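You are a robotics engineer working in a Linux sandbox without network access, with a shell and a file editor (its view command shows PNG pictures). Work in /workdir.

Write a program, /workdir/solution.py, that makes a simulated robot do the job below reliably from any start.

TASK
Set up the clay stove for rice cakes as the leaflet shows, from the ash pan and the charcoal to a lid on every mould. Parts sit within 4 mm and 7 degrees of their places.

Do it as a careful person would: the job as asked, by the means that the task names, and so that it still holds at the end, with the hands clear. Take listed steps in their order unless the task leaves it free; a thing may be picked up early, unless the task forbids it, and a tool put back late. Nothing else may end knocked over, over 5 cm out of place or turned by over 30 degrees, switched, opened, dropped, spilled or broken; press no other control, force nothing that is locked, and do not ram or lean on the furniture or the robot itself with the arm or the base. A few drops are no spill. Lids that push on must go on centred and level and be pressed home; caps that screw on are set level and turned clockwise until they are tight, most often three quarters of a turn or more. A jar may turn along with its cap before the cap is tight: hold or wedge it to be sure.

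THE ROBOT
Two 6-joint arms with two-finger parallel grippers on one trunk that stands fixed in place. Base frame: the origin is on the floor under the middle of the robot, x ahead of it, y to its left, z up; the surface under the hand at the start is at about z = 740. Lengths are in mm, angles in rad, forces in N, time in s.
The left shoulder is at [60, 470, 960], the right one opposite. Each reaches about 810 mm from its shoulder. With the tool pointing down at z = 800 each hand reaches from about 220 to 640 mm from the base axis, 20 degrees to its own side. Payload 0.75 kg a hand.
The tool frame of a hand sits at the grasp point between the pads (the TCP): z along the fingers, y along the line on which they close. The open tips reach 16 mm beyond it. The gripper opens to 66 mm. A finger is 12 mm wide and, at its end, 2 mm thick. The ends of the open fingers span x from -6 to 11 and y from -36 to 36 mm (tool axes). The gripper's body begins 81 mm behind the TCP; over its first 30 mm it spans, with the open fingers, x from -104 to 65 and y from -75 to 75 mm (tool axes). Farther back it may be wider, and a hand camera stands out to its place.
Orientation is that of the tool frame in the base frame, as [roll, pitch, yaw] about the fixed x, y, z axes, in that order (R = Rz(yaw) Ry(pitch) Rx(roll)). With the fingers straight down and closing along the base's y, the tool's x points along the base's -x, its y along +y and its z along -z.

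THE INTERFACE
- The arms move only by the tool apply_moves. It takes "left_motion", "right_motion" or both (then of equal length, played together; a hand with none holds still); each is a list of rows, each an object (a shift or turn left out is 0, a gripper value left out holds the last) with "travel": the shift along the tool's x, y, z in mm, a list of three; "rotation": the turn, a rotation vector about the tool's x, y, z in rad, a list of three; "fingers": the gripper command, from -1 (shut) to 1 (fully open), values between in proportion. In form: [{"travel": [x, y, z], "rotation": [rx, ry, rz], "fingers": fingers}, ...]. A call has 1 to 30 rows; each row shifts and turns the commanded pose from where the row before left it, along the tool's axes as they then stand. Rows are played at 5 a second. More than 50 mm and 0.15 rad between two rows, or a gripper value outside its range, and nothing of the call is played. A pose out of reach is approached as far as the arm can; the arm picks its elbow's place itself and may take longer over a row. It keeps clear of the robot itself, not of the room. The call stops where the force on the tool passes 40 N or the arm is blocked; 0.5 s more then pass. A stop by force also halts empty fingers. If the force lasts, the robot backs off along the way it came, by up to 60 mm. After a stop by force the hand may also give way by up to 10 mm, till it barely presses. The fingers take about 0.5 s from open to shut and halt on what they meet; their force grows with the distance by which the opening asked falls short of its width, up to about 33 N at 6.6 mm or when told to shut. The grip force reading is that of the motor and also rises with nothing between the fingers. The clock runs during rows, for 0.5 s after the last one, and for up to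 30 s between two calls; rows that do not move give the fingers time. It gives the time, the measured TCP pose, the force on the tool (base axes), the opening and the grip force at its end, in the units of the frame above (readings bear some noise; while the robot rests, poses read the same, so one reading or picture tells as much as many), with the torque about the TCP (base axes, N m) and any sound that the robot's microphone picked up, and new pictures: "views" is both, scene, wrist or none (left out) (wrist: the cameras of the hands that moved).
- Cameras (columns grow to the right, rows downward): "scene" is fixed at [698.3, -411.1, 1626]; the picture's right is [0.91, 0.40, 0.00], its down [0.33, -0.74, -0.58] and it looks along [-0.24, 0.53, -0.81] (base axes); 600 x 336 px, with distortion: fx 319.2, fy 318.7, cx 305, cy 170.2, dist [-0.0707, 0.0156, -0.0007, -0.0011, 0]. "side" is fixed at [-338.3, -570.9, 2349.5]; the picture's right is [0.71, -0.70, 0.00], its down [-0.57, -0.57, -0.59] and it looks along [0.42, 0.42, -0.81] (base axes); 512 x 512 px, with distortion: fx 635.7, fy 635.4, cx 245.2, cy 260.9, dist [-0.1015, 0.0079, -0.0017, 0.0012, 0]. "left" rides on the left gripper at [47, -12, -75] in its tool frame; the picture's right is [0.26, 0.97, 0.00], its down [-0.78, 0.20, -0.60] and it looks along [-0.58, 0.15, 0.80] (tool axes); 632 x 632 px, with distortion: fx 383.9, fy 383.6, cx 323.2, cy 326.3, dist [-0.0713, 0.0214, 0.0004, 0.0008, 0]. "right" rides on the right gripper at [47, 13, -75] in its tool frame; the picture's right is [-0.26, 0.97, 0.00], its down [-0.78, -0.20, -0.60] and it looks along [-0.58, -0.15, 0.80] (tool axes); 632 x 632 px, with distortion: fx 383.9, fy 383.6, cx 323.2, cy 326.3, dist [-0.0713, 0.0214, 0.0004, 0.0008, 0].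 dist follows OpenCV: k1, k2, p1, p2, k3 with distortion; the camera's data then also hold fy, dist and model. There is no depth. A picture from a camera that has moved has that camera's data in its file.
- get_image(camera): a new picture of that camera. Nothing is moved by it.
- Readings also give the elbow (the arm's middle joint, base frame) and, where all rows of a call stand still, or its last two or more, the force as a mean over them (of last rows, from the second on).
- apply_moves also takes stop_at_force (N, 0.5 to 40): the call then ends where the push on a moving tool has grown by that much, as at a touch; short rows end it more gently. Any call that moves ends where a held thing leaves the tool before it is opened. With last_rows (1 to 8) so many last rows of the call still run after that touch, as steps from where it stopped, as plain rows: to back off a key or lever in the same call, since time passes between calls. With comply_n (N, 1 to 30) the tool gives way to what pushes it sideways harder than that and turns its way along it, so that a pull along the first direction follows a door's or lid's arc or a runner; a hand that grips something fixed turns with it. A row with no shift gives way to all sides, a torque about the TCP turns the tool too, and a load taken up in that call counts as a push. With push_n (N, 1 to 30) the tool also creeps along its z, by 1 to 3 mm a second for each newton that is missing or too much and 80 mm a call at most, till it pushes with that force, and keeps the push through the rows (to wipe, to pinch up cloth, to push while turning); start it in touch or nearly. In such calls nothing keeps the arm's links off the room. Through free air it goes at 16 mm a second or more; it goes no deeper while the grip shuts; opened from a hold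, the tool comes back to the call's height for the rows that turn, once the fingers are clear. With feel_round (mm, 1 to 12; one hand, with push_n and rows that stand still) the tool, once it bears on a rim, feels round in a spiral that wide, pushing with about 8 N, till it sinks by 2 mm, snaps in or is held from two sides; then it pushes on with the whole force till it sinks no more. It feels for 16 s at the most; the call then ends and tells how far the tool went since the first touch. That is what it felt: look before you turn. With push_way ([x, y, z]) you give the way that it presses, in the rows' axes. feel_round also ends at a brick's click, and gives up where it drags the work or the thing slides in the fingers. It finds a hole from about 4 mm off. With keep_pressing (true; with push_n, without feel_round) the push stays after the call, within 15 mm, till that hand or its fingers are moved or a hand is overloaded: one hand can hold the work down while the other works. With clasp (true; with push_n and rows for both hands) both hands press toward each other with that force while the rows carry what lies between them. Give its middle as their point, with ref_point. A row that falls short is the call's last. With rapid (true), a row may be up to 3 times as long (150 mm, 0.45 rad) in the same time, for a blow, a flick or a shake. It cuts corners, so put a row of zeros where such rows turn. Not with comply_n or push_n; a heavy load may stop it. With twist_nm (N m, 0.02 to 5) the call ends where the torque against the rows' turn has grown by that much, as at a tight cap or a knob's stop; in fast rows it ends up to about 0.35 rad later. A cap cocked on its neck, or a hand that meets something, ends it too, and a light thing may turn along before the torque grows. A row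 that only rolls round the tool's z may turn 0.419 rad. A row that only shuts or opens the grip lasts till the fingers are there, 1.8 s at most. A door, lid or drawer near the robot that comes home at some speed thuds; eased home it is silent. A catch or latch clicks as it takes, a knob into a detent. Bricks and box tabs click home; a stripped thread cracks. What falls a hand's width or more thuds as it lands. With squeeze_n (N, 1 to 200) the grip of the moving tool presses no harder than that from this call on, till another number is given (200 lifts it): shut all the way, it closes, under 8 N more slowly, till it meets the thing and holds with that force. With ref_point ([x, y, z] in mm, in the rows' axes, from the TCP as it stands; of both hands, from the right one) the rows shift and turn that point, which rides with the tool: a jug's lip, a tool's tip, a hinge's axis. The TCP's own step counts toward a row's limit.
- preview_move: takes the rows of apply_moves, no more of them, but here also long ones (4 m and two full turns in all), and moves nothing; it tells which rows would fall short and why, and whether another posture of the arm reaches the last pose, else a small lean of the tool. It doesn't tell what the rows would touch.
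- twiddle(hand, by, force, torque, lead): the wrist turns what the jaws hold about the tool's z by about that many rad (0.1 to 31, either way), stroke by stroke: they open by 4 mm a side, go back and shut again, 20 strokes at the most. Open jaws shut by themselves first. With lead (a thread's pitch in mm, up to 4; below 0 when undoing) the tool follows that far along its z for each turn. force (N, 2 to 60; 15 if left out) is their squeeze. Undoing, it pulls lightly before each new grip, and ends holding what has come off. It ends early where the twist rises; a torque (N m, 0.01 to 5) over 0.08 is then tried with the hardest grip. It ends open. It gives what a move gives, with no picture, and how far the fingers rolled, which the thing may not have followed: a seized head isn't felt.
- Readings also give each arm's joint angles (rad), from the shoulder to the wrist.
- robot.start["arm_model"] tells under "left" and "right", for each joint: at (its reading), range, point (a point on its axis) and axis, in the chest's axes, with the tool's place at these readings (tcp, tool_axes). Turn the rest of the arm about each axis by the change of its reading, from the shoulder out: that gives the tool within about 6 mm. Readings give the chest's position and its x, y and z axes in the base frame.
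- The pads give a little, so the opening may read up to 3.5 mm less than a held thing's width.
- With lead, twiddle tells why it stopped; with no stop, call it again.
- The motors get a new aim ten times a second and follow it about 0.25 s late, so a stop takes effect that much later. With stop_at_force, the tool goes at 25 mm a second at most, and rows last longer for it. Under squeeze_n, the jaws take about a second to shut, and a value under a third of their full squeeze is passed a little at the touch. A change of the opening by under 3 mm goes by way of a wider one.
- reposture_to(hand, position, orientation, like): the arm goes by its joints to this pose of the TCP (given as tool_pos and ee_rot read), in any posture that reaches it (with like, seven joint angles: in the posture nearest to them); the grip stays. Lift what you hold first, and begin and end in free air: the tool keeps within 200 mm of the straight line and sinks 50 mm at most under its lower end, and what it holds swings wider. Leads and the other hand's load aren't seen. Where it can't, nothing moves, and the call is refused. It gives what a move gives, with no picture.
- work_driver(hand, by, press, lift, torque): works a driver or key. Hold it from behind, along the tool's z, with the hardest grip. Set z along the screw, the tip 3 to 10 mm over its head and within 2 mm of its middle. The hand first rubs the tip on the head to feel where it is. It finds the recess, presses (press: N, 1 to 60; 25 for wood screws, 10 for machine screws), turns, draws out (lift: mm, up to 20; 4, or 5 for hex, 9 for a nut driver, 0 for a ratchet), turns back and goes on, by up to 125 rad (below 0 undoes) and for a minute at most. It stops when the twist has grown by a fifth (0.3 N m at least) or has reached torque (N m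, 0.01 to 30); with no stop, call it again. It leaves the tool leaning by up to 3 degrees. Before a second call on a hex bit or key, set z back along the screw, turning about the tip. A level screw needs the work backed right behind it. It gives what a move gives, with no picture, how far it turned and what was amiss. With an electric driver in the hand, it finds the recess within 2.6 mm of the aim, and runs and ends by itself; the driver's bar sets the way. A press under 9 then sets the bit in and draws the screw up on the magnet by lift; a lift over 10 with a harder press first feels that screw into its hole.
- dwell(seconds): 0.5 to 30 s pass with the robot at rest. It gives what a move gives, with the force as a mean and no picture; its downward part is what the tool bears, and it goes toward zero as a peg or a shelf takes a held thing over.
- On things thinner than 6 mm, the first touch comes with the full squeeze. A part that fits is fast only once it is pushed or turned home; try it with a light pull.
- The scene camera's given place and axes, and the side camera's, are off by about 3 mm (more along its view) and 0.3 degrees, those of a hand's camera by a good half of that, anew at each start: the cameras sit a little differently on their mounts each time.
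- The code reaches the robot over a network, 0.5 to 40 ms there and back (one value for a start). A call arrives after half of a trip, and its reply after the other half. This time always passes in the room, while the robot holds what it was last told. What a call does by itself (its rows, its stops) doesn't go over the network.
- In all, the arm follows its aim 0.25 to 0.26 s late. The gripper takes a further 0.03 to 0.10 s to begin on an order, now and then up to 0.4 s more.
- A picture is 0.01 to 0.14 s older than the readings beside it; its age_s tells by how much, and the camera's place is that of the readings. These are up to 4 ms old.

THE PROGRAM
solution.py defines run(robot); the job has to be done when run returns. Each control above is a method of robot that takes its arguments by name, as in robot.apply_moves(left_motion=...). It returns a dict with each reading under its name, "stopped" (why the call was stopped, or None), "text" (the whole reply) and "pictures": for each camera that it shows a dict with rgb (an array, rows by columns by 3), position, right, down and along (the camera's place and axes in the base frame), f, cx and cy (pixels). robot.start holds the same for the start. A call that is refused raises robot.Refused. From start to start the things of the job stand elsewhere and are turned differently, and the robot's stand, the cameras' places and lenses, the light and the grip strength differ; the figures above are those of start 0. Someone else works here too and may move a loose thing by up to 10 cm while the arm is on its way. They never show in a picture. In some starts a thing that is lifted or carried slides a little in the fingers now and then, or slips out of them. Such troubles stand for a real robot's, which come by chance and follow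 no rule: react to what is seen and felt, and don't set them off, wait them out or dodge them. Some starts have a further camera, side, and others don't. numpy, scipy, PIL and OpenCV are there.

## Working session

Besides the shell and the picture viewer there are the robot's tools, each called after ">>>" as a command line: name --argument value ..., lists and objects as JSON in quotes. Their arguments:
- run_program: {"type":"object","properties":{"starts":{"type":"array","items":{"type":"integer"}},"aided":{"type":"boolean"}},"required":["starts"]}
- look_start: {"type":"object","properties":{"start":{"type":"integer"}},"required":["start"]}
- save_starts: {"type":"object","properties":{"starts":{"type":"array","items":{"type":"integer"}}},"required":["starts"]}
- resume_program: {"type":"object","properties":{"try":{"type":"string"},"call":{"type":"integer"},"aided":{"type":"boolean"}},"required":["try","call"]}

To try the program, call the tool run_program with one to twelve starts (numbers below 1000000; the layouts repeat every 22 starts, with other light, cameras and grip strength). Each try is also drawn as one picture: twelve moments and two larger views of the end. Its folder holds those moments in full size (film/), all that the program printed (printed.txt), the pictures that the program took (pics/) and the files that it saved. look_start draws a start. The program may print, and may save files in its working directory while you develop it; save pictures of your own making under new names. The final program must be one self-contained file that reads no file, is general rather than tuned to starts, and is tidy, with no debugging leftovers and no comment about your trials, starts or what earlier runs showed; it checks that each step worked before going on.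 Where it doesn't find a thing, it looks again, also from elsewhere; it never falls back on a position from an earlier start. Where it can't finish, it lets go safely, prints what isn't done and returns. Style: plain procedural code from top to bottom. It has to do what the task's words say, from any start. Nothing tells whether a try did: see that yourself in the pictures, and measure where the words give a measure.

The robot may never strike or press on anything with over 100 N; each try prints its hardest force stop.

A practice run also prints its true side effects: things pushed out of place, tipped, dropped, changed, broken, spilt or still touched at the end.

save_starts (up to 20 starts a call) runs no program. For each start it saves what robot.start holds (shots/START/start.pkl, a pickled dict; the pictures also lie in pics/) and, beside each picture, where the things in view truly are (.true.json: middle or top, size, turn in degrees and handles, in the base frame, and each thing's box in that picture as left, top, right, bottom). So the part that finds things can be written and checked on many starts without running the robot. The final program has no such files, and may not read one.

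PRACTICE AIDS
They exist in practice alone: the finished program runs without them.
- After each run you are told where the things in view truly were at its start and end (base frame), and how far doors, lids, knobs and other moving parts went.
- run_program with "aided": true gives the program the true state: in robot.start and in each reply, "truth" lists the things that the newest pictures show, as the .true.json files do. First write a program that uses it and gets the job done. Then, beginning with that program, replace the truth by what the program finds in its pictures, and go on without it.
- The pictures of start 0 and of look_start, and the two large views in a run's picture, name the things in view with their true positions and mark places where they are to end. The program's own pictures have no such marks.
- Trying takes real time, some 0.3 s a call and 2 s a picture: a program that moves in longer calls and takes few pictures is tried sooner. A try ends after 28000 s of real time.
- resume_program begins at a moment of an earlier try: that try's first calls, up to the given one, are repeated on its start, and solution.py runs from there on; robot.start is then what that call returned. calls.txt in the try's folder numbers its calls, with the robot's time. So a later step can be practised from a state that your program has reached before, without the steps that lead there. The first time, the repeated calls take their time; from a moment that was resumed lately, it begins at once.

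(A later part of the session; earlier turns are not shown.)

```bash
cd /workdir && sed -n 341,658p src/p2_vision.py
```

```text
def loosen(job, thing, shift, turn):
    own = slots(job, thing)[[0, 1, 5]]
    job.doubt[own, own] += np.square([shift, shift, turn])


def let_calibration_age(job, arm):
    """The local part of the calibration fades with the way gone since the last look."""
    gone = step_of(inv(arm.looked_from) @ tool(arm))
    keep = np.exp(-0.05 - norm(gone[:3]) / 200 - norm(gone[3:]))
    local = arm_slots(job, arm)[-6:]
    arm.errors[-6:] *= keep
    job.doubt[local] *= keep
    job.doubt[:, local] *= keep
    job.doubt[local, local] += (1 - keep ** 2) * ERROR_SPREAD[-6:] ** 2
    arm.looked_from = tool(arm)


def error_effects(arm):
    """How each calibration number moves the tool, in its own axes."""
    weight, back = torques(arm, arm.q), inv(tool(arm))
    changes = np.diag(0.01 * ERROR_SPREAD)
    return np.array([step_of(back @ true_pose(arm, arm.q, arm.errors + change, weight)) for change in changes]).T / changes.sum(0)


def edges_at(job, kind, pose):
    """The edges that a part shows at this pose, against the table or against the stove."""
    for stove in parts(job, 'stove') if kind in EDGES_AT_STOVE else ():
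        x, y, z = carried(inv(stove.pose), pose[:3, 3])
        if z > 3 and (np.hypot(x, y) < 130 or (kind == 'pan' and abs(x) < 12 and -225 < y < 0)):
            return EDGES_AT_STOVE[kind]
    return EDGES[kind]


def visible_edges(job, view, thing, pose):
    """The part's edge points that the view should show, and the share that they make up."""
    eye, edges = camera(view.arm), edges_at(job, thing.kind, pose)
    facing = ((carried(inv(pose), eye[:3, 3]) - edges[:, :3]) * edges[:, 6:9]).sum(1) > 0
    edges = edges[in_sight(view, edges, inv(eye) @ pose)]
    if len(edges):
        others = [other for other in job.things if other.sightings and (other is not thing or thing.kind == 'stove')]
        edges = edges[~hidden_by(solids_of(others), carried(pose, edges[:, :3]), eye[:3, 3])]
    return edges, len(edges) / max(facing.sum(), 1)


def mistaken(view, thing, pose):
    """Whether what fits as a lid on the stove has a mould's dark hollow in place of a pale dome."""
    colours = colours_at(view, carried(pose, drum(0, 0, 13, [7]))[None])
    return thing.kind == 'lid' and thing.base and ((colours['tan'] - 0.7) * colours['free']).sum() < 1


def sight(job, view, thing, slack=None):
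    """Fits a known part in the view and lets the filter learn from it.

    Gives True if it is there, False if it is not, and None if the view cannot tell.
    """
    if thing.kind == 'stove' and thing.sightings and job.doubt.diagonal()[slots(job, thing)[5]] > (3 * DEG) ** 2:
        turned = turned_to_fit(view, 'stove', thing.pose, 30)
        if turned is None:
            return None
        thing.pose = turned
    arm, pose = view.arm, place(thing)
    edges, share = visible_edges(job, view, thing, pose)
    guess = inv(camera(arm)) @ pose
    if len(edges) < 16 or norm(guess[:3, 3]) > 520 + 1.5 * RADIUS[thing.kind]:
        return None
    effect = np.zeros((6, len(job.doubt)))
    effect[:, slots(job, thing)] = np.eye(6)
    if thing.base:
        effect[:, slots(job, thing.base)] = adjoint(inv(thing.pose))
    effect[:, arm_slots(job, arm)] = -adjoint(inv(pose) @ tool(arm)) @ view.effects
    doubt = effect @ job.doubt @ effect.T + np.diag([0.25, 0.25, 0.3] + [0.3 / RADIUS[thing.kind]] * 3) ** 2
    slack = slack or 1.5 + 2.5 * np.sqrt(np.linalg.eigvalsh(doubt[:3, :3]).max())
    glimpse = share < 0.25
    if glimpse and (slack > 13 or not thing.sightings):
        return None
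    found = fit(view, edges, guess, doubt, slack)
    if found.support < ENOUGH_SUPPORT[thing.kind] + 0.12 * glimpse or found.surprise > 30 or mistaken(view, thing, found.pose):
        return False if share > 0.55 else None
    gain = job.doubt @ effect.T @ inv(doubt)
    change = gain @ found.step
    job.doubt -= gain @ (doubt - found.doubt - np.diag(0.03 * found.step) ** 2) @ gain.T
    job.doubt = (job.doubt + job.doubt.T) / 2
    for each in job.arms:
        each.errors += change[arm_slots(job, each)]
    for other, step in zip(job.things, change[2 * ERRORS:].reshape(-1, 6)):
        other.pose = other.pose @ nudge(step)
    thing.sightings, thing.misses, thing.seen, thing.found = thing.sightings + 1, 0, view, found
    if thing.seated:
        thing.base.misses = 0
    return True


def sight_known(job, view):
    """Sights every known part, the large and near ones first, and marks those that are gone."""
    eye = camera(view.arm)[:3, 3]
    for thing in sorted(job.things, key=lambda other: norm(spot(other) - eye) / RADIUS[other.kind]):
        if not thing.covered and sight(job, view, thing) is False and not thing.seated:
            kept = job.doubt.copy()
            loosen(job, thing, 8, 5 * DEG)
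            if not sight(job, view, thing):
                job.doubt = kept
                thing.misses += 1


# ---------------------------------------------------------------- finding parts

CELL = 3.2

# How high above the table each part sits in the stove.
LEVEL = {'basket': 43.8, 'plate': 111.9, 'mould': 110.1, 'lid': 127.0}
PAN_HOME = frame([0, -75.5, 7.7])
PAN_NOSE = np.array([0.0, 77.0, 0.0])


def band(inner, outer):
    return lambda x, y: (np.hypot(x, y) >= inner) & (np.hypot(x, y) < outer)


def box(half, near, far):
    return lambda x, y: (np.abs(x) < half) & (y > near) & (y < far)


def hole_patches(x, y):
    return np.any([np.hypot(x - hole[0], y - hole[1]) < 17 for hole in HOLES], 0)


# Seen from above at a height, over a range of turns, a part shows these colours in these patches.
LOOKS = {
    'stove': (120, [0], [('bright', 1, band(113, 125)), ('bright', -0.7, band(85, 106)), ('clay', -0.3, band(132, 144))]),
    'plate': (8, range(0, 60, 10), [('clay', 1, band(94, 106)), ('clay', -0.6, hole_patches), ('clay', -0.6, band(118, 128))]),
    'basket': (26, [0], [('black', 1, band(0, 50)), ('black', -1, band(64, 76))]),
    'pan': (17, range(0, 360, 10), [('steel', 0.6, box(30, -34, 72)), ('clay', 0.7, box(5, -73, -46)),
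                                    ('clay', -0.7, lambda x, y: box(24, -88, -30)(x, y) & ~box(11, -82, -38)(x, y)),
                                    ('steel', -0.5, lambda x, y: box(58, -40, 98)(x, y) & ~box(46, -40, 86)(x, y))]),
    'mould': (19, [0], [('clay', 1, band(0, 25)), ('tan', -1, band(0, 19)), ('clay', -1, band(34, 41))]),
    'lid': (10, [0], [('tan', 1, band(0, 25)), ('clay', -1, band(34, 41))]),
}


def candidates(view, kind):
    """Poses on the table at which the view has the colours of that kind of part, the likeliest first."""
    height, turns, patches = LOOKS[kind]
    eye = camera(view.arm)
    grid = np.dstack(np.meshgrid(np.arange(90, 900, CELL), eye[1, 3] + np.arange(-520, 520, CELL), [TABLE + height]))
    colours = colours_at(view, carried(inv(eye), grid))
    size = int((RADIUS[kind] + 24) / CELL)
    xs, ys = np.meshgrid(*[np.arange(-size, size + 1) * CELL] * 2)
    scores = np.zeros((len(turns),) + grid.shape[:2], np.float32)
    for score, turn in zip(scores, np.array(turns) * DEG):
        for colour, weight, inside in patches:
            mask = inside(xs * np.cos(turn) + ys * np.sin(turn), ys * np.cos(turn) - xs * np.sin(turn))
            kernel = (mask / mask.sum()).astype(np.float32)
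            shown = cv2.filter2D(colours['free'], -1, kernel, borderType=cv2.BORDER_CONSTANT)
            total = cv2.filter2D(colours[colour] * colours['free'], -1, kernel, borderType=cv2.BORDER_CONSTANT)
            score += np.where(shown > 0.55, weight * total / np.maximum(shown, 0.55), -1)
    best = scores.max(0)
    peaks = np.argwhere((best == cv2.dilate(best, np.ones((size, size)))) & (best > 0.42))
    peaks = sorted(map(tuple, peaks), key=lambda peak: -best[peak])[:3 * COUNT[kind]]
    return [frame([*grid[peak][:2], TABLE], rot_z(turns[scores[:, peak[0], peak[1]].argmax()] * DEG)) for peak in peaks]


def match(view, edges, pose):
    """How well these edges lie on the picture's, from 0 to 1."""
    shown = edges[in_sight(view, edges, pose)]
    if len(shown) < len(edges) / 4:
        return 0
    offsets, steepness = seek_edges(view, shown, *edge_marks(view, shown, pose)[:2], 2.5)
    return (np.tanh(steepness / 8) * np.exp(-(offsets / 2.5) ** 2)).sum() / max(len(shown), len(edges) / 2)


def turned_to_fit(view, kind, pose, degrees):
    """The pose of the stove or the plate, turned by up to so many degrees to fit its notches or lugs. None if they do not show."""
    guess, edges = inv(camera(view.arm)) @ pose, EDGES[kind]
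    rims = edges[(edges[:, 10] < 2) & in_sight(view, edges, guess)]
    if len(rims) < 25:
        return None
    centred = fit(view, rims, guess, np.diag([15, 15, 15, 0.07, 0.07, 1e-3]) ** 2, 14).pose
    keys = NOTCHES if kind == 'stove' else edges[edges[:, 10] >= 2]
    score, turn = max((match(view, keys, centred @ frame(0, rot_z(a))), a) for a in np.arange(-degrees, degrees, 0.75) * DEG)
    return pose @ frame(0, rot_z(turn)) if score > 0.3 else None


def edge_grain(image):
    """For each pixel, the edge's direction as a doubled angle, so that it does not matter which side is the darker."""
    dx, dy = (cv2.Sobel(image, -1, 1 - i, i, scale=1 / 8) for i in (0, 1))
    return np.dstack([(dx * dx - dy * dy).sum(2), (2 * dx * dy).sum(2)]) / ((dx * dx + dy * dy).sum(2, keepdims=True) + 6 ** 2)


def plate_pattern(turn):
    """The edge grain of the plate from above."""
    steps = np.arange(-42, 43) * CELL
    points = carried(frame(0, rot_z(-turn)), np.dstack(np.meshgrid(steps, steps, [0])))
    x, y = np.abs(points[..., 0]), np.abs(points[..., 1])
    holes = norm(points[:, :, None] - np.array(HOLES), axis=3).min(2) - 24.2
    depth = np.minimum(holes, np.maximum(111.5 - np.hypot(x, y), np.minimum(127 - x, 14.5 - y)))
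    return edge_grain(np.dstack([8 * np.tanh(depth / 4)] * 2).astype(np.float32))


def fallen_plate(view, stove):
    """The pose, relative to the stove, of a plate that lies on its rim or leans against it. None if there is none."""
    planes = [(frame(120 * UP), 40)]
    for lean in np.array([27, 36, 45]) * DEG:
        foot = frame([126.5 + min(120 / np.tan(lean), 223 * np.cos(lean)), 0, 0], rot_y(lean))
        planes += [(frame(0, rot_z(turn)) @ foot @ frame([-111.5, 0, 0]), 10) for turn in ROUND]
    patterns, options = [(plate_pattern(turn), turn) for turn in np.arange(0, 180, 4) * DEG], []
    for plane, cells in planes:
        seen_from, steps = inv(camera(view.arm)) @ stove.pose @ plane, np.arange(-42 - cells, 43 + cells) * CELL
        if seen_from[2, 3] > 100 and -seen_from[:3, 2] @ seen_from[:3, 3] > 0.5 * norm(seen_from[:3, 3]):
            pixels = project(view, carried(seen_from, np.dstack(np.meshgrid(steps, steps, [10.5]))))
            grain = edge_grain(sample(view.layers[..., :2], pixels)) * sample(view.free, pixels)[..., None]
            for pattern, turn in patterns:
                _, score, _, (x, y) = cv2.minMaxLoc(cv2.matchTemplate(grain, pattern, cv2.TM_CCORR))
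                options.append((score / norm(pattern, axis=2).sum(), plane @ frame([steps[x + 42], steps[y + 42], 0], rot_z(turn))))
    score, pose = max(options, key=lambda option: option[0], default=(0, None))
    return pose if score > 0.4 else None


def leaflet_gap(arm, points):
    """How far the points are from the leaflet, which leans back behind the stove and to the left of it."""
    x, y, z = points.T
    return np.maximum(arm.leaflet[0] + 0.3 * (z - TABLE) - x, arm.leaflet[1] - y).min()


def guesses(job, view, kind):
    """Where a lacking part may be: pose, base, spread and slack.

    The leaflet's drawings do not count. The pan may stick in the doorway, and a part that was dropped may lie on the stove.
    """
    stove = next((thing for thing in parts(job, 'stove') if thing.seen is view and kind == job.kind), None)
    if stove and kind == 'pan':
        seen_from = inv(camera(view.arm)) @ stove.pose
        depths = [shifted(PAN_HOME, [0, -out, 0]) for out in range(0, 112, 2)]
        yield max(depths, key=lambda pose: match(view, EDGES_AT_STOVE[kind], seen_from @ pose)), stove, [1.5, 4, 2, 0.04, 0.02, 0.02], 5
    for pose in candidates(view, kind):
        points = carried(pose, [(0, 0, 0), PAN_NOSE] if kind == 'pan' else [(0, 0, 0)])
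        near = [other for other in job.things
                if norm((points - spot(other))[:, :2], axis=1).min() < 0.7 * max(RADIUS[other.kind], RADIUS[kind])]
        if leaflet_gap(view.arm, pose[None, :3, 3]) > 0 and all(other.misses or (kind == 'stove' and other.base) for other in near):
            pose = turned_to_fit(view, kind, pose, 90) if kind in ('stove', 'plate') else pose
            if pose is not None:
                yield pose, None, ON_TABLE * [150, 150, 1, 1, 1, 0.2], 5 + 0.06 * RADIUS[kind]
    if kind == job.kind == 'plate':
        pose = fallen_plate(view, stove_of(job))
        if pose is not None:
            yield pose, stove_of(job), [8, 8, 8, 0.08, 0.08, 0.06], 8
    for point in block(*[np.arange(-96, 97, 32)] * 2, [LEVEL[kind]]) if stove and kind in ('basket', 'mould', 'lid') else ():
        to_eye = camera(view.arm)[:3, 3] - carried(stove.pose, point)
        if norm(point[:2]) + RADIUS[kind] < 140 and to_eye[2] > 0.6 * norm(to_eye):
            yield frame(point), stove, [20, 20, 6, 0.12, 0.12, 0.1], 18


def discover(job, view, kind):
    """Adds the parts of a kind that the view shows and the map lacks."""
    for pose, base, spread, slack in guesses(job, view, kind):
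        known = [other for other in parts(job, kind) if not other.misses]
        if kind not in lacking(job):
            return
        thing = remember(job, kind, pose, spread, base)
        if not sight(job, view, thing, slack) or any(norm(spot(other) - spot(thing)) < RADIUS[kind] for other in known):
            forget(job, thing)
            continue
        old = min((other for other in parts(job, kind) if other.misses), key=lambda other: norm(spot(other) - spot(thing)), default=None)
        if old:
            if kind == 'stove' and thing.pose[:3, 0] @ old.pose[:3, 0] < 0:
                turn_half_round(job, thing)
            for other in job.things:
                other.base = thing if other.base is old else other.base
            forget(job, old)


def turn_half_round(job, thing):
    own, half = slots(job, thing), frame(0, rot_z(np.pi))
    thing.pose = thing.pose @ half
    job.doubt[own] = adjoint(half) @ job.doubt[own]
    job.doubt[:, own] = job.doubt[:, own] @ adjoint(half).T


def lacking(job):
    """The kinds of which the map has fewer parts than the job."""
    known = [thing.kind for thing in job.things + [arm.held for arm in job.arms] if thing and not thing.misses]
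    return [kind for kind in COUNT if known.count(kind) < COUNT[kind]]


def sight_held(job, view):
    """Fits the held part, which may have slid or swung in the fingers, and blanks it out of the view."""
    arm, kind = view.arm, view.arm.held.kind
    edges, fits = edges_at(job, kind, tool(arm) @ arm.grasp), []
    into_part = adjoint(inv(arm.grasp) @ frame(PAD))
    for give, swung in [(1, 0)] + [(2.5, angle * DEG) for angle in (0, 5, -5, 10, -10, 16, -16, 24, -24)]:
        guess = inv(arm.mount) @ frame(PAD, rot_y(swung)) @ frame(-PAD) @ arm.grasp
        shown = edges[in_sight(view, edges, guess)]
        if len(shown) > 12 and not any(found.support > 0.85 for _, found in fits):
            found = fit(view, shown, guess, into_part @ np.diag(IN_HAND * give) ** 2 @ into_part.T, 3.0 * give)
            if found.support > ENOUGH_SUPPORT[kind] and found.surprise < 30:
                fits.append((found.support - 0.04 * give - 0.3 * abs(swung), found))
    arm.held.seen = view if fits else None
    if fits:
        arm.held.found = max(fits, key=lambda option: option[0])[1]
        arm.grasp = arm.mount @ arm.held.found.pose
    pose = inv(arm.mount) @ arm.grasp
    covered = np.max([shadow(view, carried(pose, hull)) for hull in HULLS[kind]], 0)
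    for x, y, _ in HOLES if kind == 'plate' else ():
        covered &= 1 - np.min([shadow(view, carried(pose, drum(x, y, 24, [z]))) for z in (0, 10.5)], 0)
    blank_out(view, covered)


def look(job, arm, seek=False):
    """Works the hand camera's last picture into the map."""
    let_calibration_age(job, arm)
    view = arm.view = take_view(job, arm)
    view.effects = error_effects(arm)
    if arm.held:
        sight_held(job, view)
    sight_known(job, view)
    for kind in lacking(job):
        if seek or any(thing.misses for thing in parts(job, kind)):
            discover(job, view, kind)
    return view
```

```bash
cd /workdir && cat src/p3_plan.py
```

```text
# ---------------------------------------------------------------- planning

OPEN = 66.0
TABLE_BACK = 680.0
EASY_TORQUE = 10.0  # N m that a shoulder raises with strength to spare
TILTS = np.array([0, 8, 16, 22, 28, 32, 36, 40, 43, 46, 49, 52, 55]) * DEG
ROUND = np.arange(24) * 15 * DEG
SIGHT = np.array([-0.27, 0.0, 0.963])

# For each kind: how far the fingers open round it, from how far off it is looked at, the turns
# at which it fits its seat, and its holds. A hold is the point between the pads and the hand's
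# heading, both in the part's axes, and the part's width there. Holds after the first one of a pan,
# mould or lid only serve to fetch it from an awkward place.
HANDLING = {
    'pan': Record(opening=36.0, distance=130, turns=[0],
                  holds=[((0, -57, 12.5), np.pi / 2, 12.2)] + [((side * 33.5, 10, 14), turn * np.pi / 2, 2.5)
                                                              for side in (-1, 1) for turn in (-1, 1)]),
    'basket': Record(opening=50.0, distance=100, turns=None, holds=[((0, 0, 47), 0, 18.0)]),
    'plate': Record(opening=35.0, distance=150, turns=[0, np.pi],
                    holds=[(hole / 2 + 6.5 * UP, bearing(hole) + side * np.pi / 2, 20.5) for hole in HOLES[1:] for side in (-1, 1)]),
    'mould': Record(opening=OPEN, distance=70, turns=None, holds=[((0, 0, 20), 0, 56.0), ((-3, 0, 20), 0, 56.0)]),
    'lid': Record(opening=44.0, distance=70, turns=None, holds=[((0, 0, 26), 0, 17.8), ((-3, 0, 30), 0, 17.8)]),
}


def finger_points(opening):
    return np.vstack([finger_corners(opening, side)[:9] for side in (-1, 1)])


# The gripper's rail, its camera, the housing opposite the camera, and the wrist.
HAND_BODY = np.vstack([block((-26, 26), (-75, -50, -25, 0, 25, 50, 75), (-81, -100)),
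                       block((43, 62), (-22, 0, 22), (-73, -90)), block((-65, -90, -104), (-25, 0, 25), (-85, -140)),
                       block((-32, 32), (-32, 32), (-130, -165, -200))])
OPEN_HAND = np.vstack([HAND_BODY, finger_points(OPEN), block((-22, 22), (-62, 62), (-50,))])


def is_round(kind):
    return HANDLING[kind].turns is None


def rings_besides(job, *left_out):
    return solids_of([thing for thing in job.things if all(thing is not other for other in left_out)])


def rings_round(job, thing, on_stove):
    """What the fingers must keep clear of at a part. On the stove they may come close to the plate."""
    return rings_besides(job, thing, *parts(job, 'plate') * bool(on_stove))


def supposing(job, changed, *instead):
    """The job as it would be with a part left out, and others in its stead."""
    return Record(arms=job.arms, things=[thing for thing in job.things if thing is not changed] + list(instead))


def imagined(kind, pose):
    return Record(kind=kind, pose=pose, base=None)


def gaps(points, rings):
    """How far each point is from the parts."""
    radial = norm(points[:, None, :2] - rings[:, :2], axis=2)
    across = np.maximum(radial - rings[:, 3], rings[:, 2] - radial)
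    upright = np.maximum(points[:, 2:] - rings[:, 5], rings[:, 4] - points[:, 2:])
    return np.maximum(across, upright).min(1, initial=500)


def stand_gap(points):
    """How far the points are from the robot's deck and the feet of its arms."""
    x, y, z = points[:, 0], np.abs(points[:, 1]), points[:, 2]
    return min(np.max([x - 180, y - 630, z - 845], 0).min(), np.maximum(np.hypot(x - 60, y - 470) - 115, z - 960).min())


def room(arm, pose, q, opening, rings):
    """The least room that fingers, hand and forearm have to spare at this pose and these joints."""
    _, elbow, wrist, as_read = links(q)
    body = np.vstack([carried(pose, HAND_BODY), np.linspace(wrist, elbow, 8)[:6] + arm.shoulder - 38 * UP])
    hand = np.vstack([carried(pose, OPEN_HAND), carried(as_read, OPEN_HAND) + arm.shoulder])
    return min(gaps(carried(pose, finger_points(opening)), rings).min() - 1, gaps(body, rings).min() - 4,
               body[:, 2].min() - TABLE - 4, leaflet_gap(arm, body), stand_gap(hand))


def backed_off(pose, distance):
    return shifted(pose, distance * (0.25 * UP - 0.75 * pose[:3, 2]))


def effort(arm, poses, opening, rings, mass=0.0):
    """How awkward these poses are for the arm with a load of that mass. Infinite where one cannot be taken."""
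    total = 0
    for pose in poses:
        if norm(pose[:3, 3] - pose[:3, 2] * HAND - arm.shoulder) > WRIST_REACH + 25:
            return np.inf
        q = joints_for(arm, pose, 1)
        spare = joint_room(q)
        gap = room(arm, pose, q, opening, rings) + arm.daring if spare > 0 else -1
        if gap < 0:
            return np.inf
        overhang = max(carried(pose, HAND_BODY)[:, 0].max() - TABLE_BACK, 0)
        failures = sum(norm(pose[:3, 3] - bad[:3, 3]) < 150 and np.trace(pose[:3, :3].T @ bad[:3, :3]) > 2.85 for bad in arm.failed_at)
        strain = torques(arm, q)[0][1] + 9.81 * mass * norm(pose[:2, 3] - arm.shoulder[:2]) / 1000
        total = max(total, 6 * abs(q[5]) + 6 * abs(q[3]) + 150 * max(0.25 - spare, 0) + 3 * max(11 - gap, 0)
                    + 0.4 * overhang + 15 * failures + 40 * max(strain - EASY_TORQUE, 0))
    return total


def easiest(options):
    """The (effort, ...) option of least effort, or None."""
    return min((option for option in options if option[0] < np.inf), key=lambda option: option[0], default=None)


def pinch(point, heading, tilt):
    return frame(point, hand_axes(heading, tilt)) @ frame(-PAD)


def upright(pose, turn=0.0):
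    return frame(pose[:3, 3], rot_z(bearing(pose[:3, 0]) + turn))


def pick_pose(thing, hold, heading):
    """The tool's pose for a hold. A round part is taken at any heading."""
    if is_round(thing.kind):
        point = carried(hold, PAD) * UP
        return frame(carried(place(thing), point) - point, rot_z(heading)) @ hold
    return (place(thing) if lean_of(place(thing)) > 3 * DEG else upright(place(thing))) @ hold


def headings_for(arm, point, hold, zero):
    """Headings to try at a round part. A hand that is much tilted has to point away from its shoulder."""
    if hold[2, 2] < -np.cos(30 * DEG):
        return ROUND + zero
    return bearing(point - arm.shoulder) + np.arange(-56, 57, 7) * DEG


def best_pick(job, arm, thing, hold):
    """The easiest heading at which the arm can take a part by this hold."""
    rings = rings_round(job, thing, thing.base)
    headings = headings_for(arm, spot(thing), hold, bearing(place(thing.base or thing)[:3, 0])) if is_round(thing.kind) else [0]
    poses = [(pick_pose(thing, hold, heading), heading) for heading in headings]
    opening = HANDLING[thing.kind].opening
    return easiest((effort(arm, [pose, backed_off(pose, 50)], opening, rings, MASS[thing.kind]), heading) for pose, heading in poses)


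def best_drop(job, arm, kind, hold, target, leaving=None):
    """The easiest turn at which the arm can set a part down at the target."""
    how = HANDLING[kind]
    rings = rings_round(job, leaving, target[2, 3] > TABLE + 100)
    zero = bearing(target[:3, 0])
    turns = headings_for(arm, target[:3, 3], hold, zero) - zero if is_round(kind) else how.turns
    poses = [(target @ frame(0, rot_z(turn)) @ hold, turn) for turn in turns]
    return easiest((effort(arm, [pose, shifted(pose, 35 * UP)], how.opening, rings, MASS[kind]), turn) for pose, turn in poses)


def ways_to_take(job, thing, tilts, fetching):
    """The ways in which an arm can take the part, by growing tilt, each with its effort."""
    holds = HANDLING[thing.kind].holds
    proper = len(holds) if thing.kind == 'plate' else 1
    for tilt in tilts:
        for arm in job.arms:
            for i, (point, heading, width) in enumerate(holds if fetching else holds[:proper]):
                hold = pinch(point, heading, tilt)
                pick = best_pick(job, arm, thing, hold)
                if pick:
                    yield tilt / DEG + pick[0] + 12 * (i >= proper), Record(arm=arm, thing=thing, hold=hold, width=width, heading=pick[1], tilt=tilt)


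def plan_move(job, ways, target, drop=best_drop):
    """The easiest of these ways to take a part that also lets it be set down at the target, or None."""
    options = []
    for cost, plan in ways:
        if options and plan.tilt / DEG + 15 > easiest(options)[0]:
            break
        end = drop(job, plan.arm, plan.thing.kind, plan.hold, target, plan.thing)
        if end:
            options.append((cost + end[0], Record(**vars(plan), turn=end[1], target=target)))
    return easiest(options)


def fetches(job, thing):
    """The easiest ways to take a part only to set it down elsewhere on the table."""
    return sorted(sorted(ways_to_take(job, thing, TILTS, True), key=lambda way: way[0])[:10], key=lambda way: way[1].tilt)


def free_spots(job, kind, remoteness, leaving=None, suits=lambda pose: True):
    """Poses with room for a part on the stretch of table that the parts first stood on, nearest first."""
    rings, body, poses = rings_besides(job, leaving), np.vstack(HULLS[kind]), []
    grid = block(np.arange(job.stove_home[0] + 145 - max(RADIUS[kind], 80), 205 + RADIUS[kind], -20), np.arange(-600, 950, 20), [TABLE])
    for point in sorted(grid[gaps(grid + 5 * UP, rings) > RADIUS[kind] + (25 if is_round(kind) else -10)], key=remoteness):
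        if cv2.pointPolygonTest(job.field, tuple(point[:2]), True) > 45 - RADIUS[kind] and all(norm(point - pose[:3, 3]) > 50 for pose in poses):
            turned = [frame(point, rot_z(turn)) for turn in {'pan': ROUND[::3], 'plate': ROUND[:12:3]}.get(kind, [0])]
            poses += [pose for pose in turned if gaps(carried(pose, body), rings).min() > 7 and suits(pose)]
    return poses


def plan_clearing(job, thing, out_of_the_way):
    """A plan that moves a part to a near spot that is out of the way, or None."""
    spots = free_spots(job, thing.kind, lambda point: norm(point - spot(thing)), thing, out_of_the_way)
    ways = fetches(job, thing)
    return easiest(filter(None, (plan_move(job, ways, pose) for pose in spots[:8])))


def aloft(arm, pose, height):
    """The pose raised to a height and drawn in from the back of the table."""
    out = pose[:3, 3] - arm.shoulder
    reach = 570 + HAND * max(pose[:2, 2] @ out[:2] / norm(out[:2]) - 0.3, 0)
    lifted = shifted(pose, max(height - pose[2, 3], 0) * UP - max(norm(out[:2]) - reach, 0) * way(bearing(out)))
    return within_reach(arm, lifted)


def route(job, arm, goal):
    """The lowest way to the goal that keeps the hand and what it holds clear of everything.

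    A held part goes just over the small parts as far as it can, so that it has less far to fall.
    """
    start, rings, low = tool(arm), rings_besides(job), []
    load = carried(arm.grasp, np.vstack(HULLS[arm.held.kind])) if arm.held else PAD[None]

    def spare(pose):
        q, points = joints_for(arm, pose, 1), carried(pose, load)
        return min(room(arm, pose, q, OPEN, rings), gaps(points, rings).min(), stand_gap(points),
                   leaflet_gap(arm, points), 22 + 400 * joint_room(q))

    height = TABLE + 48 + start[2, 3] - carried(start, load)[:, 2].min()
    if arm.held and start[2, 3] < height < goal[2, 3]:
        first, last = aloft(arm, start, height), aloft(arm, shifted(goal, (height - goal[2, 3]) * UP), height)
        rise = line(start, first, 35)
        clear = list(takewhile(lambda pose: spare(pose) > 10 and spare(shifted(pose, 60 * UP)) > 22, rise + swing(arm, first, last, 12)))
        if len(clear) > len(rise) + 4:
            low, start = rise + swing(arm, first, clear[-1]), clear[-1]
    wanted, ways = min(22, spare(start) - 2, spare(goal) - 2), []
    for height in TABLE + (np.arange(70, 271, 12.5) if arm.held else np.array([70, 100, 140, 180, 220, 270])):
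        first, last = aloft(arm, start, height), aloft(arm, goal, height)
        across = swing(arm, first, last)
        poses = line(start, first, 35) + across + line(last, goal, 30)
        least = min(min(map(spare, poses)) - wanted, min(map(spare, across[1:-2]), default=22) - 22)
        ways.append((-least, poses))
        if least >= 0:
            break
    return low + easiest(ways)[1]


def view_pose(arm, target, distance, heading, tilt):
    """The tool's pose at which the camera has the target at that distance, clear of the fingers."""
    axes = hand_axes(heading, tilt)
    side = 1 if arm.name == 'right' else -1
    offset = np.array([47, 12.5 * side, -76]) + distance * (SIGHT - [0, 0.07 * side, 0])
    return within_reach(arm, frame(np.array(target) - axes @ offset, axes))


def best_view(job, arm, target, distance, headings=ROUND, tilts=(-15, 0, 15, 30)):
    """The easiest pose from which the arm sees the target and stays well clear of the parts, or None."""
    rings, options = rings_besides(job) + [0, 0, -25, 25, 0, 25], []
    for heading in headings:
        for tilt in tilts:
            pose = view_pose(arm, target, distance, heading, tilt * DEG)
            askew = np.cross(carried(inv(pose @ arm.mount), target), inv(arm.mount)[:3, :3] @ SIGHT)
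            options.append((effort(arm, [pose], OPEN, rings) + 0.3 * abs(tilt) + 0.4 * norm(askew), pose))
    return easiest(options)
```

```bash
cd /workdir && sed -n 1,320p src/p4_work.py
```

```text
# ---------------------------------------------------------------- going and looking

PARKED = {'left': frame((330, 620, 1040), hand_axes(20 * DEG, 0)), 'right': frame((310, -490, 1040), hand_axes(0, 0))}

# Places on the table to look at, with the hand's heading and tilt in degrees.
SURVEY = [('left', 340, 560, 10, -12), ('left', 480, 350, -70, -8), ('left', 340, 150, 10, -15),
          ('right', 400, -80, 100, -10), ('right', 400, -260, 10, -12), ('right', 620, -130, 30, 0),
          ('right', 340, 60, 30, -10), ('right', 470, -400, -50, -8), ('left', 620, 200, -30, 0),
          ('left', 520, 580, 0, -10), ('left', 380, 800, 70, -10)]


def move(job, arm, poses, **options):
    if not follow(job, arm, poses, **options):
        raise Trouble(f'the {arm.name} arm was stopped: {job.reply["stopped"] or "out of reach"}')


def settle(job, arm, pose, within, tries=4):
    """Corrects the tool's place until it is that close across, and twice that close in height."""
    for _ in range(tries):
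        if norm(miss(arm, pose) * [1, 1, 0.5]) < within:
            break
        move(job, arm, [pose])


def park(job, arm):
    if not arm.parked:
        move(job, arm, route(job, arm, PARKED[arm.name]))
        arm.parked = True


def go(job, arm, goal, **options):
    """Takes the tool to a pose in free air, with the other arm out of the way."""
    for each in job.arms:
        if each.adrift:
            anchor(job, each)
        if each is not arm:
            park(job, each)
    move(job, arm, route(job, arm, goal), **options)


def look_from(job, arm, pose, seek=False):
    go(job, arm, pose, picture=True, opening=None if arm.held else OPEN)
    return look(job, arm, seek)


def look_at(job, target, distance, **choices):
    """Looks at a place with the arm that does so more easily."""
    views = [(best_view(job, arm, target, distance, **choices), arm) for arm in job.arms]
    best = easiest((view[0] + 15 * arm.parked, view[1], arm) for view, arm in views if view)
    return best and look_from(job, best[2], best[1], seek=True)


def look_for(job, thing, distance, headings=ROUND):
    """Looks where a part should be. A pan in the stove shows only from the front."""
    if thing.kind == 'pan' and thing.base:
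        headings = bearing(place(thing)[:3, 1]) + np.array([-25, 0, 25]) * DEG
        look_at(job, carried(place(thing), [0, -50, 20]), 0.8 * distance, headings=headings, tilts=(15, 25, 35))
    else:
        look_at(job, spot(thing) + {'stove': 100, 'plate': 50}.get(thing.kind, 0) * UP, distance, headings=headings)


def survey(job, kinds):
    """Looks over the whole table, in up to three rounds, until the map has every part of these kinds."""
    for shift, turn in ((0, 0), (-45, 35), (45, -35)):
        for name, x, y, heading, tilt in SURVEY:
            if set(kinds) & set(lacking(job)):
                arm = job.arms[name == 'right']
                look_from(job, arm, view_pose(arm, [x, y + shift, TABLE], 400, (heading + turn) * DEG, tilt * DEG), seek=True)


def take_stock(job):
    """Seeks the parts that have gone missing: first near where they were, then all over the table."""
    if any(thing.misses for thing in job.things):
        for distance, headings in ((300, ROUND), (400, ROUND[3::6]), (240, ROUND[::6])):
            for thing in sorted(job.things, key=lambda thing: thing.kind != 'stove'):
                if thing.misses and thing.kind in lacking(job):
                    look_for(job, thing, distance, headings)
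        survey(job, [thing.kind for thing in job.things if thing.misses])
    for thing in [thing for thing in job.things if thing.misses]:
        if thing.kind == 'stove':
            raise Trouble('the stove was not found again')
        forget(job, thing)


# ---------------------------------------------------------------- taking and setting down

def holding(arm):
    return bool(arm.held) and arm.plan.width - 6 < arm.opening < arm.plan.width + 5


def check_hold(job, arm):
    """Makes sure from the last picture that the part is still in the fingers."""
    if not holding(arm):
        raise Trouble(f'the {arm.held.kind} slipped out of the fingers')
    log('  hold', job, arm)


def check_level(job, arm):
    """Makes sure that the held part has not swung so far that the hand would hit something on setting it level."""
    check_hold(job, arm)
    if lean_of(arm.plan.hold @ arm.grasp) > 11 * DEG:
        raise Trouble(f'the {arm.held.kind} has swung in the fingers')


def check_stove(job, *views):
    """Makes sure that the stove is not missing, and that it or a part on it showed in one of these views."""
    marks = [thing for thing in job.things if thing.kind == 'stove' or thing.seated]
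    if stove_of(job).misses or (views and not any(thing.seen is view for thing in marks for view in views)):
        stove_of(job).misses += 1
        raise Trouble('the stove is not where it was seen')


def carry(job, arm, poses, **options):
    """Moves the held part, and looks at it and at what lies ahead."""
    move(job, arm, poses, picture=True, **options)
    look(job, arm)
    check_hold(job, arm)


def check_pick(job, plan, planned):
    """Makes sure from the last picture that the part can be taken as planned, and gives the tool's pose for that."""
    arm, thing = plan.arm, plan.thing
    view = look(job, arm)
    pose = pick_pose(thing, plan.hold, plan.heading)
    log('take', job, arm, plan)
    if thing.seen is not view:
        thing.misses += 1
        raise Trouble(f'the {thing.kind} is not where it was seen')
    if norm(pose[:3, 3] - planned[:3, 3]) > 15:
        raise Trouble(f'the {thing.kind} has moved')
    if room(arm, pose, joints_for(arm, pose), HANDLING[thing.kind].opening, rings_round(job, thing, thing.base)) + arm.daring < -4:
        raise Trouble(f'something has come in the way of the {thing.kind}')
    return pose


def lift_off(job, arm, pose):
    """Lifts the part that has been gripped at this pose. From under the stove's flaring wall it is first drawn out."""
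    axis = spot(stove_of(job))[:2]
    hull = carried(pose @ arm.grasp, np.vstack(HULLS[arm.held.kind]))
    tucked = 130 - norm(hull[:, :2] - axis, axis=1).min()
    if tucked > 0 and norm(hull[:, :2].mean(0) - axis) > 135:
        pose = shifted(pose, tucked * way(bearing(hull[:, :2].mean(0) - axis)) + 4 * UP)
        move(job, arm, line(tool(arm), pose, 10), touching=True)
    carry(job, arm, line(tool(arm), shifted(pose, 35 * UP), 14))


def take(job, plan):
    """Looks at the part from close by, takes it and lifts it."""
    arm, thing, how = plan.arm, plan.thing, HANDLING[plan.thing.kind]
    pose = pick_pose(thing, plan.hold, plan.heading)
    go(job, arm, within_reach(arm, backed_off(pose, how.distance)), picture=True, opening=OPEN)
    pose = check_pick(job, plan, pose)
    if how.distance > 70:
        move(job, arm, line(tool(arm), backed_off(pose, 50), 30), picture=True)
        pose = check_pick(job, plan, pose)
    above = backed_off(pose, 22)
    move(job, arm, line(tool(arm), above, 30), opening=how.opening)
    settle(job, arm, above, 2.0)
    move(job, arm, line(above, pose, 12), touching=True)
    if miss(arm, pose)[2] > 4:
        loosen(job, thing, 8, 5 * DEG)
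        raise Trouble(f'the fingers landed on the {thing.kind}')
    settle(job, arm, pose, 1.6, 2)
    taken_at = tool(arm)
    grip(job, arm, 0)
    if not plan.width - 5 < arm.opening < plan.width + 3:
        loosen(job, thing, 8, 5 * DEG)
        raise Trouble(f'the fingers missed the {thing.kind}')
    arm.grasp = inv(taken_at) @ pose @ inv(plan.hold)
    arm.grasp[1, 3] = inv(plan.hold)[1, 3]
    arm.held, arm.plan = thing, plan
    forget(job, thing)
    if not (thing.kind == 'pan' and thing.base):
        lift_off(job, arm, pose)


def on_table(pose):
    return frame([*pose[:2, 3], TABLE], upright(pose)[:3, :3])


def let_go(job, arm, base=None):
    """Opens the fingers and puts the part on the map where it was."""
    kind, pose = arm.held.kind, tool(arm) @ arm.grasp
    arm.held = None
    grip(job, arm, min(arm.plan.width + 12, OPEN))
    if base:
        return remember(job, kind, inv(place(base)) @ pose, [2.5] * 3 + [2 / RADIUS[kind]] * 3, base, 1)
    return remember(job, kind, on_table(pose), ON_TABLE * [3, 3, 1, 1, 1, 0.05], None, 1)


def step_back(job, arm, distance):
    """Draws the open hand off what it has set down, and looks at it."""
    start = tool(arm)
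    clear = shifted(start, 16 * UP)
    move(job, arm, line(start, clear, 12), touching=True)
    move(job, arm, line(clear, within_reach(arm, backed_off(clear, distance - 16)), 30), picture=True, opening=OPEN)
    return look(job, arm)


def set_aside(job, arm, target, turn):
    """Sets the held part down on the table."""
    kind = arm.held.kind

    def pose_at(height):
        return shifted(upright(target, turn) @ inv(arm.grasp), height * UP)

    if norm(miss(arm, pose_at(0))) > 45:
        look_from(job, arm, within_reach(arm, pose_at(35)))
        check_hold(job, arm)
    move(job, arm, line(tool(arm), pose_at(0), 10), touching=True)
    let_go(job, arm)
    step_back(job, arm, HANDLING[kind].distance)


def shift_part(job, plan):
    take(job, plan)
    set_aside(job, plan.arm, plan.target, plan.turn)


def set_in(job, plan, seat):
    """Carries the held part over its seat, looks at both, and lowers it in without pressing on what is below."""
    arm, entry = plan.arm, seat.entry

    def pose_at(height):
        return shifted(upright(aim_at(job, seat), plan.turn) @ inv(arm.grasp), height * UP)

    first = look_from(job, arm, within_reach(arm, pose_at(entry + 25)))
    check_level(job, arm)
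    check_stove(job)
    carry(job, arm, line(tool(arm), pose_at(entry), 14))
    check_stove(job, first, arm.view)
    settle(job, arm, pose_at(entry), 1.2)
    move(job, arm, line(pose_at(entry), pose_at(4), 7))
    tips_gap = gaps(carried(pose_at(0), finger_points(OPEN)), solids_of(parts(job, 'plate'))).min()
    last = pose_at(np.clip(1.5 - tips_gap, 0.5, 3))
    for _ in range(3):
        settle(job, arm, pose_at(4), 0.8, 3)
        move(job, arm, [last], touching=True)
        log('  down', np.round(miss(arm, pose_at(0)), 1), 'tips %.1f' % tips_gap)
        if norm(miss(arm, last)[:2]) < 1:
            break
    thing = let_go(job, arm, stove_of(job))
    step_back(job, arm, HANDLING[seat.kind].distance)
    return thing


def note_fall(job, arm):
    """Puts a part that has slipped out on the map below the hand, to be sought there."""
    kind, stove, pose = arm.held.kind, stove_of(job), upright(tool(arm) @ arm.grasp)
    on_stove = inv(stove.pose) @ pose
    if norm(on_stove[:2, 3]) < (182 if kind == 'pan' else 120):
        on_stove[2, 3] = LEVEL.get(kind, 5)
        fallen = remember(job, kind, on_stove, [6, 6, 5, 0.1, 0.1, 0.1], stove)
    else:
        fallen = remember(job, kind, on_table(pose), ON_TABLE * [8, 8, 1, 1, 1, 0.1])
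    fallen.misses, arm.held = 1, None


def put_down(job, arm):
    """Sets the held part down on the table: where it is if it hangs low and clear, or else on the nearest free spot."""
    pose, kind = tool(arm) @ arm.grasp, arm.held.kind
    underside = carried(on_table(pose), np.vstack(HULLS[kind]))
    if pose[2, 3] < TABLE + 40 and gaps(underside, rings_besides(job)).min() > 3:
        return set_aside(job, arm, on_table(pose), 0)
    lift_clear(job, arm)
    spots = free_spots(job, kind, lambda point: norm(point - pose[:3, 3]))[:40]
    drops = [(best_drop(job, arm, kind, inv(arm.grasp), target), target) for target in spots]
    best = easiest((drop[0] + 0.3 * norm((target - pose)[:3, 3]), target, drop[1]) for drop, target in drops if drop)
    if not best:
        raise Trouble(f'there is no room to put the {kind} down')
    set_aside(job, arm, best[1], best[2])


def lift_clear(job, arm):
    if tool(arm)[2, 3] < TABLE + 220:
        follow(job, arm, line(tool(arm), within_reach(arm, backed_off(tool(arm), 45)), 15), touching=True)


def recover(job):
    """After a trouble, empties both hands and lifts them clear."""
    for arm in sorted(job.arms, key=lambda arm: bool(arm.held)):
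        if not arm.parked:
            arm.failed_at.append(tool(arm))
        if arm.held and not holding(arm):
            note_fall(job, arm)
        if not arm.held:
            grip(job, arm, max(arm.opening + 8, 30) if arm.opening < 58 else OPEN)
            lift_clear(job, arm)
        elif arm.held.kind == 'pan' and in_doorway(job, arm):
            leave_pan(job, arm)
        else:
            put_down(job, arm)


# ---------------------------------------------------------------- the stove and the ash pan

# The doorway is only 3 mm wider than the pan. So the pan goes in askew, one corner first, is laid
# against that corner's jamb and only then straightened. Each row gives, for the pan's nose: the
# distance from home, the height over the sill, the shift to the side and the skew in degrees.
PAN_WAY = np.array([(140, 45, -2.5, 13), (128, 16, -2.5, 13), (128, -3, -2.5, 13),
                    (126, 2.3, -2.5, 13), (122.5, 2.3, -2.5, 13), (119.5, 2.3, -2.5, 13),
                    (116, 2.3, -2.5, 13), (112, 1.8, -2.5, 13), (108.5, 1, -1.5, 13), (106, 0.5, 1.5, 13), (104, 0, 4, 13),
                    (101.5, 0, 4.5, 10), (99, 0, 5, 7), (96, 0, 5, 4.5), (92, 0, 4, 2), (87, 0, 2, 0),
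                    (60, 0, 0, 0), (30, 0, 0, 0), (0, 0, 0, 0)])
PAN_DOWN, PAN_AIM, PAN_CORNER, PAN_STRAIGHTEN = PAN_WAY[:3], PAN_WAY[3:6], PAN_WAY[6:11], PAN_WAY[11:16]

# Dragged by its rim, the stove turns about a point this far beyond its middle, and trails the hand.
DRAG_PIVOT, DRAG_LAG = 75.0, 3 * DEG


def find_doorway(job):
    """The notches give the stove's turn but for half a round. A look at its wall settles that."""
    for distance in (270, 320, 230):
        stove, options = stove_of(job), []
        for flip in (0, np.pi):
            pose = upright(stove.pose, flip)
            headings = bearing(pose[:3, 1]) + np.array([-40, -20, 0, 20, 40]) * DEG
            for arm in job.arms:
```

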